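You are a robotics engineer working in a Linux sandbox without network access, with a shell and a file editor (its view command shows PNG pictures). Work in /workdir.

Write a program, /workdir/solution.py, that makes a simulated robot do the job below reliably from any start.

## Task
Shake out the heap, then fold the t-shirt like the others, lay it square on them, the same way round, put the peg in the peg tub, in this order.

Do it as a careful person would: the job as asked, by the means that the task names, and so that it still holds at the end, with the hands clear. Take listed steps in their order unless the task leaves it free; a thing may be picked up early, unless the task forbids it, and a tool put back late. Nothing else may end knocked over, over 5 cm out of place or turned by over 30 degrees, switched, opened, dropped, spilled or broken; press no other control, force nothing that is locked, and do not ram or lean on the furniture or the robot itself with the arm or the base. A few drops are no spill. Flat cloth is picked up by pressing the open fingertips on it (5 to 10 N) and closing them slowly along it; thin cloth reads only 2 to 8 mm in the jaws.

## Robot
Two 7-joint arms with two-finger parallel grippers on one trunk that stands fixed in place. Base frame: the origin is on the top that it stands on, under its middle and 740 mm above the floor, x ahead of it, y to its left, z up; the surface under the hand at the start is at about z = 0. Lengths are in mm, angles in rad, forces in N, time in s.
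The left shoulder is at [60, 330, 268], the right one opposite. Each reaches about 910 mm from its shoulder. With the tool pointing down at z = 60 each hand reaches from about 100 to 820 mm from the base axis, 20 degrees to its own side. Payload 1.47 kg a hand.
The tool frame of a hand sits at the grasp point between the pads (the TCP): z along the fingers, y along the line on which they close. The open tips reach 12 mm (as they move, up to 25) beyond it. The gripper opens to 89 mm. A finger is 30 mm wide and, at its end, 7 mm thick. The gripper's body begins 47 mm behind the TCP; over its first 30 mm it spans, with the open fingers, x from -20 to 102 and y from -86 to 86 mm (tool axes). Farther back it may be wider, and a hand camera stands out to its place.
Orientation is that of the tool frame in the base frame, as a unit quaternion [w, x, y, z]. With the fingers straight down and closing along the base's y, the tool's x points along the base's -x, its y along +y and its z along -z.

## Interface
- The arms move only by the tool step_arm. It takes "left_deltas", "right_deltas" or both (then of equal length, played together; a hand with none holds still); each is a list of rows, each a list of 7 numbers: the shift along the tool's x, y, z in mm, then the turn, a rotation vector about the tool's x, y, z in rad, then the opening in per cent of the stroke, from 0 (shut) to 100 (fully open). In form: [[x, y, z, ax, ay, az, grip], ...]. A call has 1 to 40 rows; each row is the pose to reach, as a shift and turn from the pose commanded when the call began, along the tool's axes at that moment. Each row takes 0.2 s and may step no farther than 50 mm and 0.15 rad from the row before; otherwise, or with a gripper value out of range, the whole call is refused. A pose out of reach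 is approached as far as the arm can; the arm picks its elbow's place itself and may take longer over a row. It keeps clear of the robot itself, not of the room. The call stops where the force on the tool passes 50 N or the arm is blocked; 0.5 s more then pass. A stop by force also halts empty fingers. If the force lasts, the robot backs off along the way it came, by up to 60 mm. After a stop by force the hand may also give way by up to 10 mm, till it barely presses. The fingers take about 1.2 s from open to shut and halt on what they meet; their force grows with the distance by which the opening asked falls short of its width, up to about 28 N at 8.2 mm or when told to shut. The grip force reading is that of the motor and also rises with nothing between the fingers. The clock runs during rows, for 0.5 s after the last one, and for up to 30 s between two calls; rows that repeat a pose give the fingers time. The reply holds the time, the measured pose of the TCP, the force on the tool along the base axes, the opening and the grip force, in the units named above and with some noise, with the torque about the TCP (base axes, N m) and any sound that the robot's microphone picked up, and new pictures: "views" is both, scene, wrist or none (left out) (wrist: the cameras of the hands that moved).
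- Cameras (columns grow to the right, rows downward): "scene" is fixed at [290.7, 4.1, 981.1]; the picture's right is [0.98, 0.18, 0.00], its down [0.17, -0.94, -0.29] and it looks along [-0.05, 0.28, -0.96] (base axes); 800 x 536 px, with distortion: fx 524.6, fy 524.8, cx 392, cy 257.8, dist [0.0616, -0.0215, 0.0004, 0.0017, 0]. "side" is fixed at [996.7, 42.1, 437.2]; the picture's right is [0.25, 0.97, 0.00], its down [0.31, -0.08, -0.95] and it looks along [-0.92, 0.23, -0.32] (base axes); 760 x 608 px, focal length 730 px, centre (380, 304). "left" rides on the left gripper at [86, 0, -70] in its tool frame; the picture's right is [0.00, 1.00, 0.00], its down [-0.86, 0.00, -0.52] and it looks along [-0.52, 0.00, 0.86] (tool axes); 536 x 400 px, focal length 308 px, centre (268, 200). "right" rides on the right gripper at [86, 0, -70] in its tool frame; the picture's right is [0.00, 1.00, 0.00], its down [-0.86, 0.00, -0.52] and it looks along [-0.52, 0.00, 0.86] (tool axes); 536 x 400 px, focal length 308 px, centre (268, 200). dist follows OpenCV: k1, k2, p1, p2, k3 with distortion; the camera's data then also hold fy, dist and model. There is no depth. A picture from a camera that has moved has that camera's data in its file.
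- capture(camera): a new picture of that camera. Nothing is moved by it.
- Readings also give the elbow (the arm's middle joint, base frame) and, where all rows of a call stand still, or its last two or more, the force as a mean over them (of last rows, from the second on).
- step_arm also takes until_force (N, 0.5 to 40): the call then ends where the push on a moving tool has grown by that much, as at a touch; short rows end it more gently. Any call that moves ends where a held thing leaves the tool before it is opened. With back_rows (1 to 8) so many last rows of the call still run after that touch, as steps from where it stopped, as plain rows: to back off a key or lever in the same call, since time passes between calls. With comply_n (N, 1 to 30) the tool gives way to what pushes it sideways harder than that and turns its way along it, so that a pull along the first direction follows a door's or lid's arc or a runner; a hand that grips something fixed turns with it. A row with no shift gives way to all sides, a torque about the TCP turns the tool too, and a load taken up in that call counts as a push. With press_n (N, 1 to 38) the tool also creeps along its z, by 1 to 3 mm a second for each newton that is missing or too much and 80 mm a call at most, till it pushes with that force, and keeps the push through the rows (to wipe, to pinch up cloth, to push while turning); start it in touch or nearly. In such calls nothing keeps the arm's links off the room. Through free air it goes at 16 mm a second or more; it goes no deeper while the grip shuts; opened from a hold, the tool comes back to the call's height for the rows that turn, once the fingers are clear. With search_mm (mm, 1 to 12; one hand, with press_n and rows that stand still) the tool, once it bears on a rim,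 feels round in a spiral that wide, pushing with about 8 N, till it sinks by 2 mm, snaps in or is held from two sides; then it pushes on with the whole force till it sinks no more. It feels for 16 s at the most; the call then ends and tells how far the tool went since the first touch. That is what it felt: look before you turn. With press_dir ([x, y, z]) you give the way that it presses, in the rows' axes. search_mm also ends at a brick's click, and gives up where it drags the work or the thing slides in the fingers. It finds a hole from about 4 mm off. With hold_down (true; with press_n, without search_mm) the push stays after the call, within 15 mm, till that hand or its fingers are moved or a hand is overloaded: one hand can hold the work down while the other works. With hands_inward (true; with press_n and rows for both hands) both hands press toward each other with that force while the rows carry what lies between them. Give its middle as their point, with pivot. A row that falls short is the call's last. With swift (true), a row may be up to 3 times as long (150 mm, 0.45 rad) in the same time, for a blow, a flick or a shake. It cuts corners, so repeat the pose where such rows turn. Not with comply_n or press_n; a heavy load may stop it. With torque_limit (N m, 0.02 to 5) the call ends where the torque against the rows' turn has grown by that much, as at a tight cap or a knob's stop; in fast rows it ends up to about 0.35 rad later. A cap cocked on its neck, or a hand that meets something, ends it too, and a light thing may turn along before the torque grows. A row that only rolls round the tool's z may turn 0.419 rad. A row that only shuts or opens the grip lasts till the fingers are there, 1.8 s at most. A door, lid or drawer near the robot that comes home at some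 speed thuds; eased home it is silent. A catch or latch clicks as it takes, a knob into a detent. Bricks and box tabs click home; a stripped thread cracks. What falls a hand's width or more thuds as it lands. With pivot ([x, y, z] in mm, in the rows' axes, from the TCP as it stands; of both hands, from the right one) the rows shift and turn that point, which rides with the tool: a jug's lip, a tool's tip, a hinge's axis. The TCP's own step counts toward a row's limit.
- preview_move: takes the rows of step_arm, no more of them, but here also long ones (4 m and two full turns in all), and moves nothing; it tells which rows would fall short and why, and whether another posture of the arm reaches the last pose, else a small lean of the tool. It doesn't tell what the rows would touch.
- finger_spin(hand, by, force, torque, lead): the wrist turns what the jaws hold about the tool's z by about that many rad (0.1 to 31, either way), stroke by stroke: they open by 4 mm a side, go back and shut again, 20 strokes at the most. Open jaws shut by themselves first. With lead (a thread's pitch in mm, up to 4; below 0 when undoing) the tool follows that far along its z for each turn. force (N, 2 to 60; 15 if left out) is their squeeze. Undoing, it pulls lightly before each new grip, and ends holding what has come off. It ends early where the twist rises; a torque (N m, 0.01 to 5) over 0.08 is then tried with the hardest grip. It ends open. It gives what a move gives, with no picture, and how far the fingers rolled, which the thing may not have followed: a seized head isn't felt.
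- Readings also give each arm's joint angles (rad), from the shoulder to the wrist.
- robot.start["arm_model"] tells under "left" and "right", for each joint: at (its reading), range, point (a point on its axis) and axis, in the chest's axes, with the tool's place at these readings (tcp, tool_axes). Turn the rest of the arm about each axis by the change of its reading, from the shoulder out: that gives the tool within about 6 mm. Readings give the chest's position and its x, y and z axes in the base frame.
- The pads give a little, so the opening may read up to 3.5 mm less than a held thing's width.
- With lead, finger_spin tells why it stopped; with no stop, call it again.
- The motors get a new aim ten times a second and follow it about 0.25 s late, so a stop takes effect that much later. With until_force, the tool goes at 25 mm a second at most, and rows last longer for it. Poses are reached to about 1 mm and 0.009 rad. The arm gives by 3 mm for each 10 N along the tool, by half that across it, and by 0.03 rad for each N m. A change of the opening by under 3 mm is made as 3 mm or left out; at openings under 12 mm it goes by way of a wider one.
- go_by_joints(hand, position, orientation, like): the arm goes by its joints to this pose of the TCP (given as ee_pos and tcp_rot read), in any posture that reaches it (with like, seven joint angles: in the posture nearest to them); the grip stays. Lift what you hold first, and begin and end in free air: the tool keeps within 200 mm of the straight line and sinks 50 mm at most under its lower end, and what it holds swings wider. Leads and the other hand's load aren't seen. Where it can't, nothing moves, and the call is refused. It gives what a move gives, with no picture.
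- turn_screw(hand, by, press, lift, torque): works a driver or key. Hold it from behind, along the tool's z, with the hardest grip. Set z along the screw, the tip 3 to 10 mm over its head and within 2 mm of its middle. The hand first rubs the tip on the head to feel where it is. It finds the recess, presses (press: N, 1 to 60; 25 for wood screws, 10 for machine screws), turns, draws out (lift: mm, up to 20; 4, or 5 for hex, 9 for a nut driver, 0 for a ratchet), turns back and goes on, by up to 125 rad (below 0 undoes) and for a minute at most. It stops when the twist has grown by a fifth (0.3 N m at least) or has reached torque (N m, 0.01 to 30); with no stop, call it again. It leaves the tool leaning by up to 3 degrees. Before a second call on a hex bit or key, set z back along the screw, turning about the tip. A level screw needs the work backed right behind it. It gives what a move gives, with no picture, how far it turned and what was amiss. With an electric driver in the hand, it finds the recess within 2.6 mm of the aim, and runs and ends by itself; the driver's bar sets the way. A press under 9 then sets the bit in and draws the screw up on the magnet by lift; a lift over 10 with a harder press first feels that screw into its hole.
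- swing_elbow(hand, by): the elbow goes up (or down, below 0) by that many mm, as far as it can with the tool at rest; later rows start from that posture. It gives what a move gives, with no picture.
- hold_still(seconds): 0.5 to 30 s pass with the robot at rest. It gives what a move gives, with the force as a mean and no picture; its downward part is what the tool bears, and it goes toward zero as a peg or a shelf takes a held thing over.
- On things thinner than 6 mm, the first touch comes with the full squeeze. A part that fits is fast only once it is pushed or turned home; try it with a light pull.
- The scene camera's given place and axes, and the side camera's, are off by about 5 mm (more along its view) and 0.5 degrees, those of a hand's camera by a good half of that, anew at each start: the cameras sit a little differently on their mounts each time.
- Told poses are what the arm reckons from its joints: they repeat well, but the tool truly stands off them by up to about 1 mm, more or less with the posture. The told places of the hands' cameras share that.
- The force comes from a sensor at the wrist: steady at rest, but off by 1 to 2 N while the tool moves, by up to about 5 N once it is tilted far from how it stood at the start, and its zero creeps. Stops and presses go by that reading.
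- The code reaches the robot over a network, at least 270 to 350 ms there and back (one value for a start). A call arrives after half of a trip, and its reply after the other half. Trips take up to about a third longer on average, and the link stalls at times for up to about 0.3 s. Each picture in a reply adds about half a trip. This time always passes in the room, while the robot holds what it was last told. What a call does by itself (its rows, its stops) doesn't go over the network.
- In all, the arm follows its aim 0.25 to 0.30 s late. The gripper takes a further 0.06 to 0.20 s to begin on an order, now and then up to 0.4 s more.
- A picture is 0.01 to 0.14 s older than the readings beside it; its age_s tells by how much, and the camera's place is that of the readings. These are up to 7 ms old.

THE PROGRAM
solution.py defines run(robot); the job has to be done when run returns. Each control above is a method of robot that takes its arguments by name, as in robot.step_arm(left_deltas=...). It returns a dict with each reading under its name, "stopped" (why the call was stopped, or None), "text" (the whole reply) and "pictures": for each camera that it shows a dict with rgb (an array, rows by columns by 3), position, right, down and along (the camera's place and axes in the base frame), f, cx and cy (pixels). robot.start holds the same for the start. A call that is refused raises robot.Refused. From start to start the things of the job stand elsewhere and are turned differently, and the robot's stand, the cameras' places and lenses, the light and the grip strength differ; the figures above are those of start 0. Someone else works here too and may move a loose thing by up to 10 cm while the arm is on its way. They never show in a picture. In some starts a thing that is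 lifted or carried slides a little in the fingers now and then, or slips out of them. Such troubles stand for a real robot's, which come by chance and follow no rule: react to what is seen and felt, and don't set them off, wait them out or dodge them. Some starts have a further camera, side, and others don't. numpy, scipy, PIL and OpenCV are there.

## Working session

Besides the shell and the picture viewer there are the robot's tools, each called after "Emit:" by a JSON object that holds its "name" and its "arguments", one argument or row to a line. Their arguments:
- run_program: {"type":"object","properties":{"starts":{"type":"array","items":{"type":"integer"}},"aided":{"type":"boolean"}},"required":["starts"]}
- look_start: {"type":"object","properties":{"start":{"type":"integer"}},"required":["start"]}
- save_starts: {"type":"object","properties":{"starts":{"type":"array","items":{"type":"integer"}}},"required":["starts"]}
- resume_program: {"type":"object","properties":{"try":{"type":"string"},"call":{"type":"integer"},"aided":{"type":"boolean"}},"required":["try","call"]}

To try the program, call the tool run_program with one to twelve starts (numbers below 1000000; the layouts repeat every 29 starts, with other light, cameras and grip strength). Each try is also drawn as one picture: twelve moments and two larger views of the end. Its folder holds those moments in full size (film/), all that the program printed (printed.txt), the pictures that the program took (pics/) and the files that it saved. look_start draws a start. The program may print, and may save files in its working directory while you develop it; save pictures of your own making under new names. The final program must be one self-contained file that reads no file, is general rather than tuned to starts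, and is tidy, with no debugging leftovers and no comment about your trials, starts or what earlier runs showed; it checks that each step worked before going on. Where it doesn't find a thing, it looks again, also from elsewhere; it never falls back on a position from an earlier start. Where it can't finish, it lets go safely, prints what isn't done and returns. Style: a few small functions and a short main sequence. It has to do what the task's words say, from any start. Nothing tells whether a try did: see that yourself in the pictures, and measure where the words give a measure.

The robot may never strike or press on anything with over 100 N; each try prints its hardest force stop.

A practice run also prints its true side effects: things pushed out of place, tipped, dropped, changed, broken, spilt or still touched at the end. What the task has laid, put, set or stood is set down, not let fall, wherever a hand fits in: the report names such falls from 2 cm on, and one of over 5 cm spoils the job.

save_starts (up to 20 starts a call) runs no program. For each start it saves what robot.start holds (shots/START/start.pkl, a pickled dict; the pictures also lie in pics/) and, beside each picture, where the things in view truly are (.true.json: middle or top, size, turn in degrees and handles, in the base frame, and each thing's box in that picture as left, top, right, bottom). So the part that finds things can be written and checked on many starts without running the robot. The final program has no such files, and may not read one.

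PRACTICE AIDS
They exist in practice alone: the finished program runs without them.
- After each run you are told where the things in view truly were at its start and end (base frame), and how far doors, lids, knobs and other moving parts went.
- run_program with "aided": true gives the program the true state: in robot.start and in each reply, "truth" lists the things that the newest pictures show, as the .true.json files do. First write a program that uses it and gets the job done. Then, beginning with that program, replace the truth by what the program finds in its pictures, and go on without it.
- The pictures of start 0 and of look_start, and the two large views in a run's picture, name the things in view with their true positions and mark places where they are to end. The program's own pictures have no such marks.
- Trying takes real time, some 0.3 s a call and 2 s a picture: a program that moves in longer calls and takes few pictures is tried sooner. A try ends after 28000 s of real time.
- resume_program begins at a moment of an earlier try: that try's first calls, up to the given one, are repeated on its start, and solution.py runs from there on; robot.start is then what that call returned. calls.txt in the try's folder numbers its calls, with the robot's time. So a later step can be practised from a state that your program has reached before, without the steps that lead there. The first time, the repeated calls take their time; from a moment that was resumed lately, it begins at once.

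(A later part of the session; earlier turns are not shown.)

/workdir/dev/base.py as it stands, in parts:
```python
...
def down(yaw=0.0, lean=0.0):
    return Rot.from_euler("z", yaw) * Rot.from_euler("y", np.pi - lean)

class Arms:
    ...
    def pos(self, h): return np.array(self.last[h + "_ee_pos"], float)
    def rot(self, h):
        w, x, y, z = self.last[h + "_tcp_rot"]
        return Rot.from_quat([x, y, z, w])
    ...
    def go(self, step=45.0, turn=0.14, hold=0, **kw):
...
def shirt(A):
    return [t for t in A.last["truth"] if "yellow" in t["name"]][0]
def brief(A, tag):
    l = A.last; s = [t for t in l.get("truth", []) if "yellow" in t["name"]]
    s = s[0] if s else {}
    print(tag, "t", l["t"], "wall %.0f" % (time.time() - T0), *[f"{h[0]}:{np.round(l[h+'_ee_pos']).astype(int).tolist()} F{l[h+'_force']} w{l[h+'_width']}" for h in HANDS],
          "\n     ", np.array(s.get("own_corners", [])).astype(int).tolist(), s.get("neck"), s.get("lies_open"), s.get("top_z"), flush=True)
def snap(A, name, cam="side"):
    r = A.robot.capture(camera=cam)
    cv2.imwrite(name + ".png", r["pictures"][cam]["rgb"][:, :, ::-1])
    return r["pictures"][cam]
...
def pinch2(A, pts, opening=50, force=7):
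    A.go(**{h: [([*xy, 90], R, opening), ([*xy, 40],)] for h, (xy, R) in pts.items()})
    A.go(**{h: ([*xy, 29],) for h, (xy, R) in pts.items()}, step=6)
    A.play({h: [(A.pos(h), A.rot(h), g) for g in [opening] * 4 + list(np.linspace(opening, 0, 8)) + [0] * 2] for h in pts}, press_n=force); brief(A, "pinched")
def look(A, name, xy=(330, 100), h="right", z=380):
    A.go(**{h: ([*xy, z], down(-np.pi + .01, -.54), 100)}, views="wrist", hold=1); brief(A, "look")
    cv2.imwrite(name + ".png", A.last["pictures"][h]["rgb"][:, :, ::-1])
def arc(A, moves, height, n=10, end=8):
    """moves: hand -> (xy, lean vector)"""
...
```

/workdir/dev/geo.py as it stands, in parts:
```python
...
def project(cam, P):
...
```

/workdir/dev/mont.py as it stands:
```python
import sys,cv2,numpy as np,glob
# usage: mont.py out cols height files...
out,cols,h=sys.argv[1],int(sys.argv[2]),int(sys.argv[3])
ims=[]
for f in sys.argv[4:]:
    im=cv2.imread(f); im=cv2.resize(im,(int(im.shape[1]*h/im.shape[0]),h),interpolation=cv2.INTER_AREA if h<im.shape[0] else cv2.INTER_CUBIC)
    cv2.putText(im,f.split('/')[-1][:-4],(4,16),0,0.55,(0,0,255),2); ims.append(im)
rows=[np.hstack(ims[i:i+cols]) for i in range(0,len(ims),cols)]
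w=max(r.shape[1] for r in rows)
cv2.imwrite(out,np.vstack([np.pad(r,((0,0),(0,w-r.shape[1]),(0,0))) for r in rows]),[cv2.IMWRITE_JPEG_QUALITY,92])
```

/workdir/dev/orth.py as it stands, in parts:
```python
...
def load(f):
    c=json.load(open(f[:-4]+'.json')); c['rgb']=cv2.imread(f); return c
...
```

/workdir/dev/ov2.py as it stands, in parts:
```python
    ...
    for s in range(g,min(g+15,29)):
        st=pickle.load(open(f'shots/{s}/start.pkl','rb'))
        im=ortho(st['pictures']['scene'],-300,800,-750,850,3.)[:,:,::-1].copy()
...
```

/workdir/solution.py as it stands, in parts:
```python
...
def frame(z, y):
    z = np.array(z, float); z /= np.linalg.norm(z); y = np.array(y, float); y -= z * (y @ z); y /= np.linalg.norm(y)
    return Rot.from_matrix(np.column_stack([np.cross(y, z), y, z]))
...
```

View /workdir/v/a.jpg

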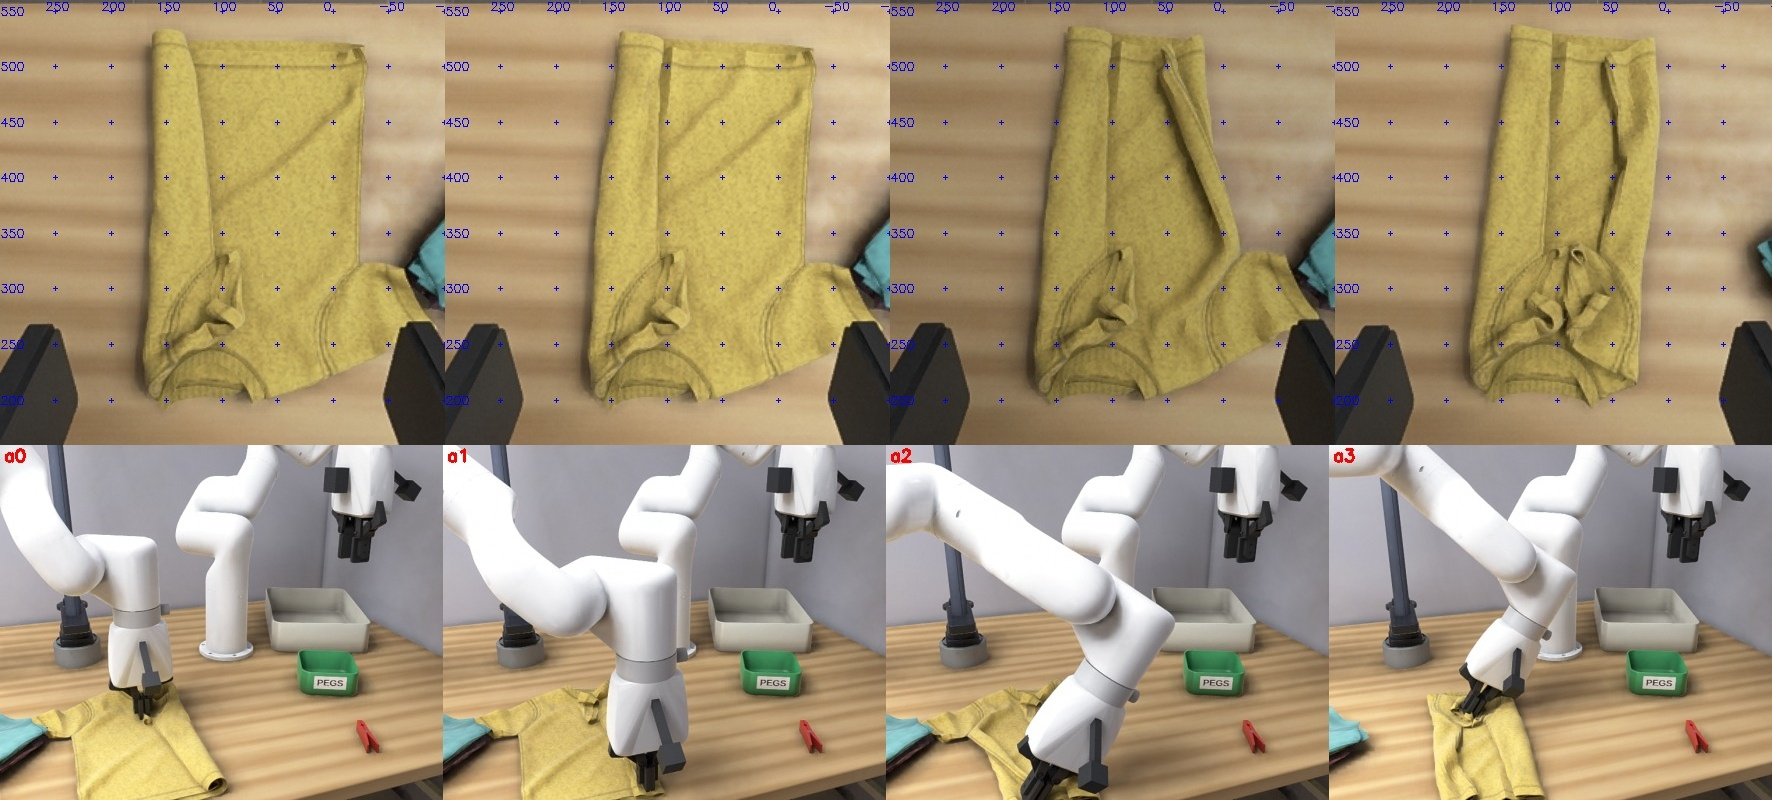

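```bash
cd /workdir
cat > dev/e5.py <<'E'
def carry(A, p, yaw, face):
    """p: middle of fold edge; yaw: direction from the open end to the fold edge"""
    u = np.array([np.cos(yaw), np.sin(yaw)])
    pinch2(A, dict(right=(p - 10 * u, down(-np.pi/2))), opening=55); snap(A, "a2")
    q = p - 120 * u
    A.go(right=[([*(p - 30 * u), 110],), ([*q, 260],)], step=30); brief(A, "hang"); snap(A, "a3")
    t = [t for t in A.last["truth"] if "teal" in t["name"]][0]
    c, a = np.array(t["centre"][:2]), np.radians(t["yaw"] - 90); v = np.array([np.cos(a), np.sin(a)])
    d = (a - yaw + (np.pi if face else 0) + np.pi/2 + 1) % (2*np.pi) - 1 - np.pi/2
    y = -np.pi/2 + d
    if y > 0: y -= 2 * np.pi
    print("yaw", y)
    A.go(right=[([*(c - 100 * v), 260], down(-np.pi/2 + (y + np.pi/2) * k)) for k in (.33, .66, 1)], hold=2); brief(A, "above"); snap(A, "a4")
    R0 = A.rot("right"); path = []
    ax = np.array([-v[1], v[0], 0])
    for s, h, lean in ((-100, 175, 0), (-70, 140, .15), (-35, 105, .3), (0, 75, .45), (35, 45, .6), (70, 18, .75), (84, 8, .8)):
        R = Rot.from_rotvec(ax * lean) * R0
        path.append((np.array([*(c + s * v), 42 + h]) - R.apply([0, 0, 18]), R))
    A.go(right=path, step=20); brief(A, "laid"); snap(A, "a5")
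    A.go(right=(None, None, 30))
    A.go(right=(A.pos("right") - A.rot("right").apply([0, 0, 70]),), step=20)
    look(A, "b2", z=250, xy=c + [-30, 0])
def run(robot):
    A = Arms(robot)
    pinch2(A, dict(right=((512, 80), down(-np.pi/2))), opening=45)
    arc(A, dict(right=((212, 98), [0, -.5, 0])), 130, n=16, end=22); brief(A, "over"); snap(A, "a0")
    A.go(right=(None, None, 30))
    A.go(right=(A.pos("right") - A.rot("right").apply([0, 0, 70]),))
    look(A, "b1", z=300, xy=(300, 92)); snap(A, "a1")
    c = np.array(shirt(A)["corners"]); print(c)
    carry(A, np.array([np.sort(c[:, 0])[2:].mean(), c[:, 1].mean()]), 0, True)
E
cat dev/base.py dev/e5.py > solution.py; cat > dev/duo.py <<'E'
import cv2,numpy as np,sys
ims=[cv2.imread(f) for f in sys.argv[2:]]; w=max(i.shape[1] for i in ims)
cv2.imwrite(sys.argv[1],np.vstack([np.pad(i,((0,0),(0,w-i.shape[1]),(0,0))) for i in ims]),[cv2.IMWRITE_JPEG_QUALITY,92])
E
```

```text
(no output)
```

Emit:
{"name": "resume_program", "arguments": {
  "try": "010_start6",
  "call": 97,
  "aided": true
}}

```text
start 6: the program ran to its end; ended at 308 s after 22 calls; force stops 0; side effects: none; picture: runs/011_start6/film.png
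truly, at the start (base frame, mm): yellow t-shirt middle [328.0, 122.0, 32.0], its own corners (two of the hem, then the upper outer ends) [[383.0, 158.0, 2.0], [344.0, 143.0, 2.0], [249.0, 171.0, 4.0], [364.0, 30.0, 1.0]], the middle of its top edge [248.0, 77.0, 9.0], 25% lying open; peg middle [480.0, 417.0, 8.0], turned -108.0 degrees; peg tub top [285.0, 461.0, 4.0], turned 66.0 degrees; peg tub middle [285.0, 461.0, 25.0], turned 66.0 degrees; folded teal t-shirt middle [333.0, -168.0, 30.0], turned 54.0 degrees; folded pink t-shirt middle [325.0, -170.0, 10.0], turned 52.0 degrees
truly, at the end (base frame, mm): yellow t-shirt middle [331.0, -206.0, 57.0], its own corners (two of the hem, then the upper outer ends) [[362.0, -126.0, 50.0], [259.0, -161.0, 54.0], [306.0, -219.0, 47.0], [371.0, -185.0, 53.0]], the middle of its top edge [279.0, -142.0, 50.0], 26% lying open; peg middle [480.0, 417.0, 8.0], turned -108.0 degrees; peg tub top [285.0, 461.0, 4.0], turned 66.0 degrees; folded teal t-shirt middle [317.0, -180.0, 30.0], turned 35.0 degrees; folded pink t-shirt middle [336.0, -202.0, 10.0], turned 47.0 degrees; peg tub middle [285.0, 461.0, 25.0], turned 66.0 degrees
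pinched t 261.2 wall 436 l:[381, 430, 300] F[0.0, -0.3, 0.8] w26.9 r:[512, 81, 27] F[-1.2, 0.2, 7.0] w6.5 
      [[511, 60, 18], [533, 115, 7], [298, 117, 24], [297, 65, 38]] [209.0, 114.0, 2.0] 0.51 38.0
over t 265.3 wall 460 l:[381, 430, 300] F[0.0, -0.2, 0.7] w26.9 r:[199, 97, 42] F[0.4, 0.4, 0.9] w3.6 
      [[197, 56, 2], [194, 121, 2], [284, 119, 20], [285, 64, 29]] [209.0, 114.0, 2.0] 0.26 52.0
look t 272.3 wall 486 l:[381, 430, 300] F[0.0, -0.3, 0.6] w26.9 r:[301, 92, 300] F[0.3, 0.6, 0.8] w88.7 
      [[197, 56, 2], [194, 121, 1], [287, 118, 21], [289, 62, 28]] [210.0, 114.0, 2.0] 0.29 46.0
[[342.  18.  27.]
 [349. 171.  17.]
 [182. 169.   3.]
 [187.  20.   3.]]
pinched t 282.8 wall 537 l:[381, 430, 300] F[0.1, -0.4, 0.5] w26.9 r:[336, 97, 33] F[-1.5, 0.4, 6.7] w8.8 
      [[213, 56, 2], [210, 120, 2], [306, 119, 15], [304, 62, 14]] [224.0, 113.0, 2.0] 0.26 50.0
hang t 286.0 wall 561 l:[381, 430, 300] F[0.1, -0.2, 0.6] w26.9 r:[225, 93, 256] F[-0.1, 0.2, -0.6] w8.3 
      [[203, 22, 91], [196, 122, 86], [210, 118, 197], [212, 51, 202]] [243.0, 111.0, 90.0] 0.13 253.0
yaw -5.672320068981571
above t 293.7 wall 615 l:[381, 430, 300] F[0.1, -0.3, 0.6] w26.9 r:[259, -97, 259] F[0.0, 0.2, -0.4] w7.1 
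      [[326, -103, 86], [240, -138, 83], [242, -121, 194], [301, -85, 198]] [236.0, -82.0, 94.0] 0.12 257.0
laid t 298.7 wall 657 l:[381, 430, 300] F[0.1, -0.3, 0.7] w26.9 r:[372, -258, 63] F[-2.5, 0.4, 4.4] w8.0 
      [[364, -127, 53], [263, -162, 55], [307, -220, 47], [372, -185, 51]] [283.0, -144.0, 50.0] 0.24 89.0
look t 308.1 wall 693 l:[381, 430, 300] F[0.3, -0.3, 0.8] w26.9 r:[287, -179, 250] F[0.3, 0.5, 0.6] w88.7 
      [[362, -126, 50], [259, -161, 54], [306, -219, 47], [371, -185, 53]] [279.0, -142.0, 50.0] 0.26 90.0
```

```bash
cd /workdir; R=runs/011_start6; python3 dev/mont.py v/a.jpg 4 360 $R/a0.png $R/b1.png $R/a1.png $R/a2.png $R/a3.png $R/a4.png $R/a5.png $R/b2.png; tail -1 $R/calls.txt
```

```text
119 308.1 s step_arm
```

View /workdir/v/a.jpg

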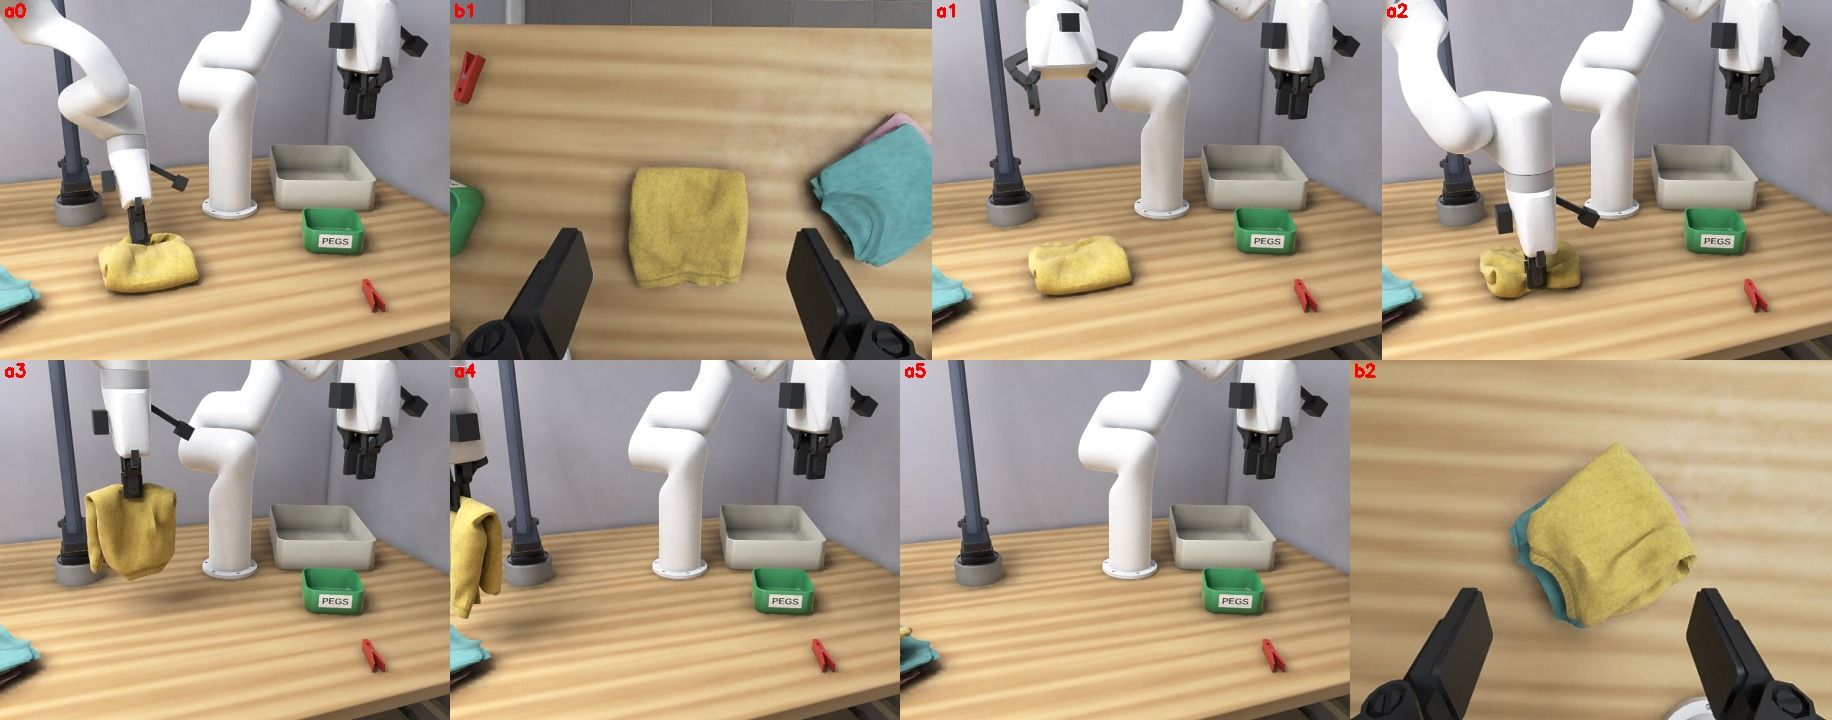

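```bash
cd /workdir
cat > dev/col.py <<'E'
import pickle,json,numpy as np,cv2,sys
sys.path.insert(0,'dev'); from geo import *
W,H=420,420
plot=np.zeros((H,W*3,3),np.float32)
def add(k,px,ref):
    l=np.log(px+4.)-np.log(ref+4.); a=l[:,1]-l[:,0]; b=l[:,2]-l[:,1]
    h=np.histogram2d(a,b,bins=(H,W),range=((-.25,.35),(-1.4,.7)))[0]
    plot[:,k*W:(k+1)*W,0]+=h
for s in range(29):
    st=pickle.load(open(f'shots/{s}/start.pkl','rb'))
    for k,c in enumerate(('right','left','scene')):
        p=st['pictures'][c]; im=cv2.GaussianBlur(p['rgb'].astype(np.float32),(0,0),1.)
        X,Y=np.meshgrid(np.arange(100,500,5.),np.arange(-300,600,5.)); uv=project(p,np.stack([X,Y,0*X],-1)).reshape(-1,2).astype(int)
        ok=(uv[:,0]>=0)&(uv[:,1]>=0)&(uv[:,0]<im.shape[1])&(uv[:,1]<im.shape[0])
        px=im[uv[ok,1],uv[ok,0]]
        if len(px)<200: continue
        w=px[(px[:,0]>px[:,1])&(px[:,1]>px[:,2]*1.1)]
        if len(w)<50: continue
        ref=np.median(w,0)
        if c=='right' and s%3==0: print(s,c,ref.round())
        add(k,px,ref)
pl=np.log1p(cv2.GaussianBlur(plot[...,0],(0,0),1)*5); pl=cv2.applyColorMap((pl/pl.max()*255).astype(np.uint8),cv2.COLORMAP_INFERNO)
for k in range(3):
    for a in (-.2,-.1,0,.1,.2,.3): cv2.putText(pl,str(a),(k*W,int((a+.25)/.6*H)+4),0,.4,(255,255,255))
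    for b in (-1.2,-.8,-.4,0,.4): cv2.putText(pl,'|'+str(b),(k*W+int((b+1.4)/2.1*W),12),0,.4,(255,255,255))
cv2.imwrite('v/a.jpg',pl)
E
python3 dev/col.py
```

```text
0 right [185. 162. 116.]
3 right [217. 191. 149.]
6 right [186. 159. 116.]
9 right [238. 204. 155.]
12 right [199. 175. 110.]
15 right [224. 196. 138.]
18 right [222. 189. 139.]
21 right [181. 154. 113.]
24 right [206. 181. 130.]
27 right [187. 157. 107.]
```

View /workdir/v/a.jpg

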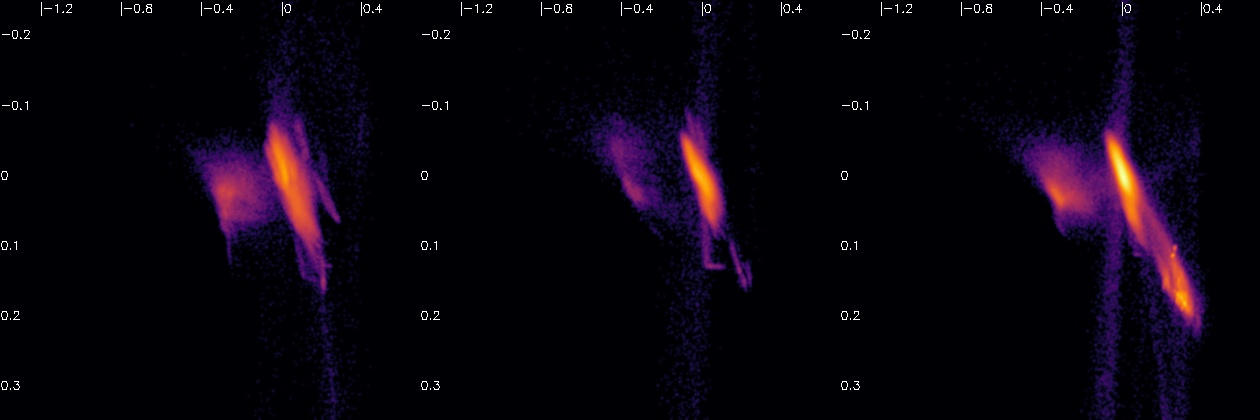

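```bash
cd /workdir
mkdir -p src; cat > src/motion.py <<'E'
import cv2
import numpy as np
from scipy import ndimage, optimize
from scipy.spatial.transform import Rotation

HANDS = ("left", "right")
SIDE = {"left": 1, "right": -1}
SHOULDER = {"left": np.array([60.0, 330.0]), "right": np.array([60.0, -330.0])}
TIP = 25.0                        # shut fingertips reach this far beyond the TCP
WRIST = 247.0                     # height of the wrist's centre over the TCP
CAMERA = np.array([86.0, 0.0, -70.0])
CAMERA_PITCH = 0.543
ROLL_RANGE = 2.8                  # usable wrist roll to either side of the arm's plane
INNER_REACH = 230.0               # an upright hand cannot come nearer to its shoulder


class Trouble(Exception):
    """A step did not work out."""


def unit(angle):
    return np.array([np.cos(angle), np.sin(angle)])


def angle_of(v):
    return float(np.arctan2(v[1], v[0]))


def wrap(angle, period=2 * np.pi):
    return (angle + period / 2) % period - period / 2


def pose(xy, z, heading, grip, lean=(0.0, 0.0)):
    """A hand's state: TCP, direction of the tool's x, lean (toward which the wrist tips) and opening."""
    return np.array([xy[0], xy[1], z, heading, lean[0], lean[1], grip], float)


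def rotation(p):
    return Rotation.from_rotvec([-p[5], p[4], 0]) * Rotation.from_euler("xz", [np.pi, p[3]])


def changed(p, shift=(0, 0, 0), grip=None):
    q = p.copy()
    q[:3] += shift
    q[6] = p[6] if grip is None else grip
    return q


def arm_plane(hand, p):
    return angle_of(p[:2] + 0.6 * WRIST * p[4:6] - SHOULDER[hand])


def fitted(hand, p):
    """The pose with the lean and the roll that the arm needs to get there."""
    q = p.copy()
    out = p[:2] + WRIST * p[4:6] - SHOULDER[hand]
    lack = INNER_REACH - np.linalg.norm(out)
    if lack > 0:
        q[4:6] += unit(angle_of(out)) * lack / WRIST
    plane = arm_plane(hand, q)
    q[3] = np.clip(q[3], plane - ROLL_RANGE, plane + ROLL_RANGE)
    return q


class Arms:
    """Moves the hands along waypoints given in the base frame."""

    def __init__(self, robot):
        self.robot, self.reply = robot, robot.start
        self.grip = {h: 100.0 if self.width(h) > 12 else 0.0 for h in HANDS}

    def width(self, hand):
        return self.reply[hand + "_width"]

    def measured(self, hand):
        w, x, y, z = self.reply[hand + "_tcp_rot"]
        return np.array(self.reply[hand + "_ee_pos"], float), Rotation.from_quat([x, y, z, w])

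    def now(self, hand):
        place, turn = self.measured(hand)
        up = -turn.apply([0, 0, 1])
        p = pose(place, place[2], 0, self.grip[hand], unit(angle_of(up)) * np.arccos(np.clip(up[2], -1, 1)))
        heading = angle_of((Rotation.from_rotvec([p[5], -p[4], 0]) * turn).apply([1, 0, 0]))
        rough = arm_plane(hand, p) + SIDE[hand] * self.reply[hand + "_joint angles"][6]
        p[3] = rough + wrap(heading - rough)
        return p

    def rows(self, hand, path):
        place, turn = self.measured(hand)
        back = turn.inv()
        return [[*back.apply(p[:3] - place).tolist(), *(back * rotation(p)).as_rotvec().tolist(), float(p[6])]
                for p in path]

    def play(self, paths, views="none", **options):
        """Runs one pose a row; tells whether the hands got to the end."""
        count = len(next(iter(paths.values())))
        for first in range(0, count, 40):
            rows = {h + "_deltas": self.rows(h, path[first:first + 40]) for h, path in paths.items()}
            self.reply = self.robot.step_arm(**rows, views=views if first + 40 >= count else "none", **options)
            for h, path in paths.items():
                self.grip[h] = path[first:first + 40][-1][6]
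            if self.reply["stopped"] or "out of reach" in self.reply["text"]:
                return False
        return True

    def move(self, ways, step=44.0, rest=0, **options):
        """Goes through each hand's waypoints, the hands in step with each other."""
        paths = {h: [self.now(h)] for h in ways}
        for goals in zip(*ways.values()):
            goals = {h: fitted(h, g) for h, g in zip(ways, goals)}
            spans = [g - paths[h][-1] for h, g in goals.items()]
            count = int(np.ceil(max(max(np.linalg.norm(s[:3]) / step, np.linalg.norm(s[3:6]) / 0.135, 1) for s in spans)))
            for h, goal in goals.items():
                paths[h] += [changed(p, grip=goal[6]) for p in np.linspace(paths[h][-1], goal, count + 1)[1:]]
        return self.play({h: path[1:] + path[-1:] * rest for h, path in paths.items()}, **options)

    def swing_to(self, hand, p):
        """Goes by the joints to a pose in free air, in the plain elbow-up posture."""
        plane, s = arm_plane(hand, p), SIDE[hand]
        like = [-s * plane, 0.0, 0.0, 1.9, 0.0, 1.3, s * (p[3] - plane)]
        x, y, z, w = rotation(p).as_quat().tolist()
        self.reply = self.robot.go_by_joints(hand=hand, position=p[:3].tolist(), orientation=[w, x, y, z], like=like)


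def view_pose(xy, height, heading=0.0):
    """The pose in which the hand's camera looks straight down and sees xy clear of the fingers."""
    p = pose((0, 0), 0, heading, 100, -CAMERA_PITCH * unit(heading))
    p[:3] = np.append(xy - 0.2 * height * unit(heading), height) - rotation(p).apply(CAMERA)
    return p
E
cat > dev/dbg.py <<'E'


import time as _time
class Spy:
    def __init__(self, robot):
        self._r, self.start, self.Refused, self.t0, self.n = robot, robot.start, robot.Refused, _time.time(), 0
        self.last = robot.start
    def __getattr__(self, name):
        f = getattr(self._r, name)
        def call(*a, **k):
            try:
                r = f(*a, **k)
            except self.Refused as e:
                self.log("REFUSED", name, e); raise
            self.n += 1
            if "t" in r: self.last = r
            extra = [l[:170] for l in r.get("text", "").split("\n") if not l.startswith(("t:", "left_", "right_", "chest", "left joints", "right joints"))]
            s = [t for t in r.get("truth", None) or [] if "yellow" in t["name"]]
            s = f"{np.array(s[0]['own_corners']).astype(int).tolist()} open {s[0]['lies_open']} top {s[0]['top_z']}" if s else ""
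            self.log(self.n, name, r.get("t"), "wall %.0f" % (_time.time() - self.t0), *[f"{h[0]}{np.round(r[h+'_ee_pos']).astype(int).tolist()} F{r[h+'_force']} w{r[h+'_width']} q{np.round(r[h+'_joint angles'],1).tolist()} ez{r[h+'_elbow'][2]:.0f}" for h in ("left", "right") if h + "_ee_pos" in r], extra or "", s)
            return r
        return call
    def log(self, *a):
        with open("log.txt", "a") as f: print(*a, file=f)
    def snap(self, name, cam="side"):
        try: r = self._r.capture(camera=cam)
        except Exception: return
        self.n += 1
        cv2.imwrite(name + ".jpg", r["pictures"][cam]["rgb"][:, :, ::-1])
E
cat > dev/e6.py <<'E'


PARK = {"left": pose((330, 470), 320, 0.4, 100), "right": pose((330, -250), 320, 0.0, 100)}
def truth(A, name="yellow"):
    return [t for t in A.reply["truth"] if name in t["name"]][0]
def look(A, xy, height=480, hand="right", heading=0.):
    A.move({hand: [view_pose(np.array(xy, float), height, heading)]}, rest=1, views="wrist")
    A.robot.log("LOOK", A.robot.n, truth(A) if any("yellow" in t["name"] for t in A.reply["truth"]) else "")
def pinch(A, grips, opening=40):
    A.move({h: [pose(xy, 130, a, opening), pose(xy, 50, a, opening), pose(xy, 38, a, opening), pose(xy, 31, a, opening)] for h, (xy, a) in grips.items()})
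    A.play({h: [changed(A.now(h), grip=g) for g in [opening] * 3 + list(np.arange(opening - 7, 14, -7)) + [0, 0]] for h in grips}, press_n=7)
    return all(A.width(h) > .8 for h in grips)
def pair(mid, z, span, across=np.pi / 2, grip=0):
    return {h: pose(mid + SIDE[h] * span / 2 * unit(across), z, across - (h == "right") * np.pi, grip) for h in HANDS}
def both(*steps):
    return {h: [s[h] for s in steps] for h in HANDS}
def spread(A, pl, pr, length, cy, x_end, shake, name, most):
    a = angle_of(pl - pr)
    A.swing_to("right", pose(pr, 250, a - np.pi, 40) if a - np.pi - angle_of(pr - SHOULDER["right"]) > -ROLL_RANGE else fitted("right", pose(pr, 250, a - np.pi, 40)))
    if not pinch(A, dict(left=(pl, a), right=(pr, a - np.pi))): print(name, "missed", A.width("left"), A.width("right"))
    span = np.linalg.norm(pl - pr) - 10; mid = np.array([340, cy]); z = length + 130
    A.move(both(pair((pl + pr) / 2, 130, span, a), pair(mid, z, max(span, most - 110))), rest=1)
    A.move(both(pair(mid, z, most + 20)), step=5, until_force=2.5)
    span = np.linalg.norm(A.now("left")[:2] - A.now("right")[:2]) - 8
    print(name, "span", span, A.width("left"), A.width("right"))
    if shake:
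        A.move(both(pair(mid, z, span - 15)))
        A.play(both(*[pair(mid + [dx, 0], z + dz, span - 15) for dx, dz in [(30, 60), (30, 60), (-30, -50), (-30, -50)] * 2 + [(0, 0)] * 3]), swift=True)
    A.move(both(pair(mid, z, span)), rest=2); A.robot.snap(name + "_hang")
    x0 = x_end - length - 10
    A.move(both(pair(np.array([x0 + 20, cy]), length + 70, span), pair(np.array([x0, cy]), length + 30, span), pair(np.array([x_end - 70, cy]), 110, span), pair(np.array([x_end, cy]), 40, min(span, 320))), step=35)
    now = {h: A.now(h) for h in HANDS}
    A.move({h: [changed(now[h], grip=30), changed(now[h], grip=30), changed(now[h], (0, 0, 110), 30)] for h in HANDS})
    A.move(dict(left=[PARK["left"]], right=[view_pose(np.array([350., cy]), 480)]), rest=1, views="wrist")
    t = truth(A); print(name, "open", t["lies_open"], np.array(t["own_corners"]).astype(int).tolist())
def run(robot):
    A = Arms(Spy(robot))
    c = np.array(truth(A)["centre"][:2])
    A.swing_to("left", view_pose(np.array([340., 430]), 480))
    A.swing_to("right", view_pose(np.array([360., -200]), 480))
    A.move({h: [changed(A.now(h), grip=100)] for h in HANDS}, views="both")
    look(A, c, 330)
    look(A, c, 480)
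    oc = np.array(truth(A)["own_corners"])[2:, :2]; oc = oc[np.argsort(-oc[:, 1])]
    oc = [p + 14 * unit(angle_of(c - p)) for p in oc]
    cy = c[1] + 10
    spread(A, *oc, 260, cy, 490, True, "s1", 390)
    t = truth(A); oc = np.array(t["own_corners"])[:2, :2]; oc = oc[np.argsort(-oc[:, 1])]
    e = unit(angle_of(oc[0] - oc[1])); n = np.array([e[1], -e[0]]); n *= np.sign(n @ (np.array(t["centre"][:2]) - oc[0]))
    if np.linalg.norm(oc[0] - oc[1]) < 150 or e[1] < .5: return
    spread(A, oc[0] + 12 * n - 7 * e, oc[1] + 12 * n + 7 * e, 325, cy, 490, False, "s2", 245)
E
cat src/motion.py dev/dbg.py dev/e6.py > solution.py
```

```text
(no output)
```

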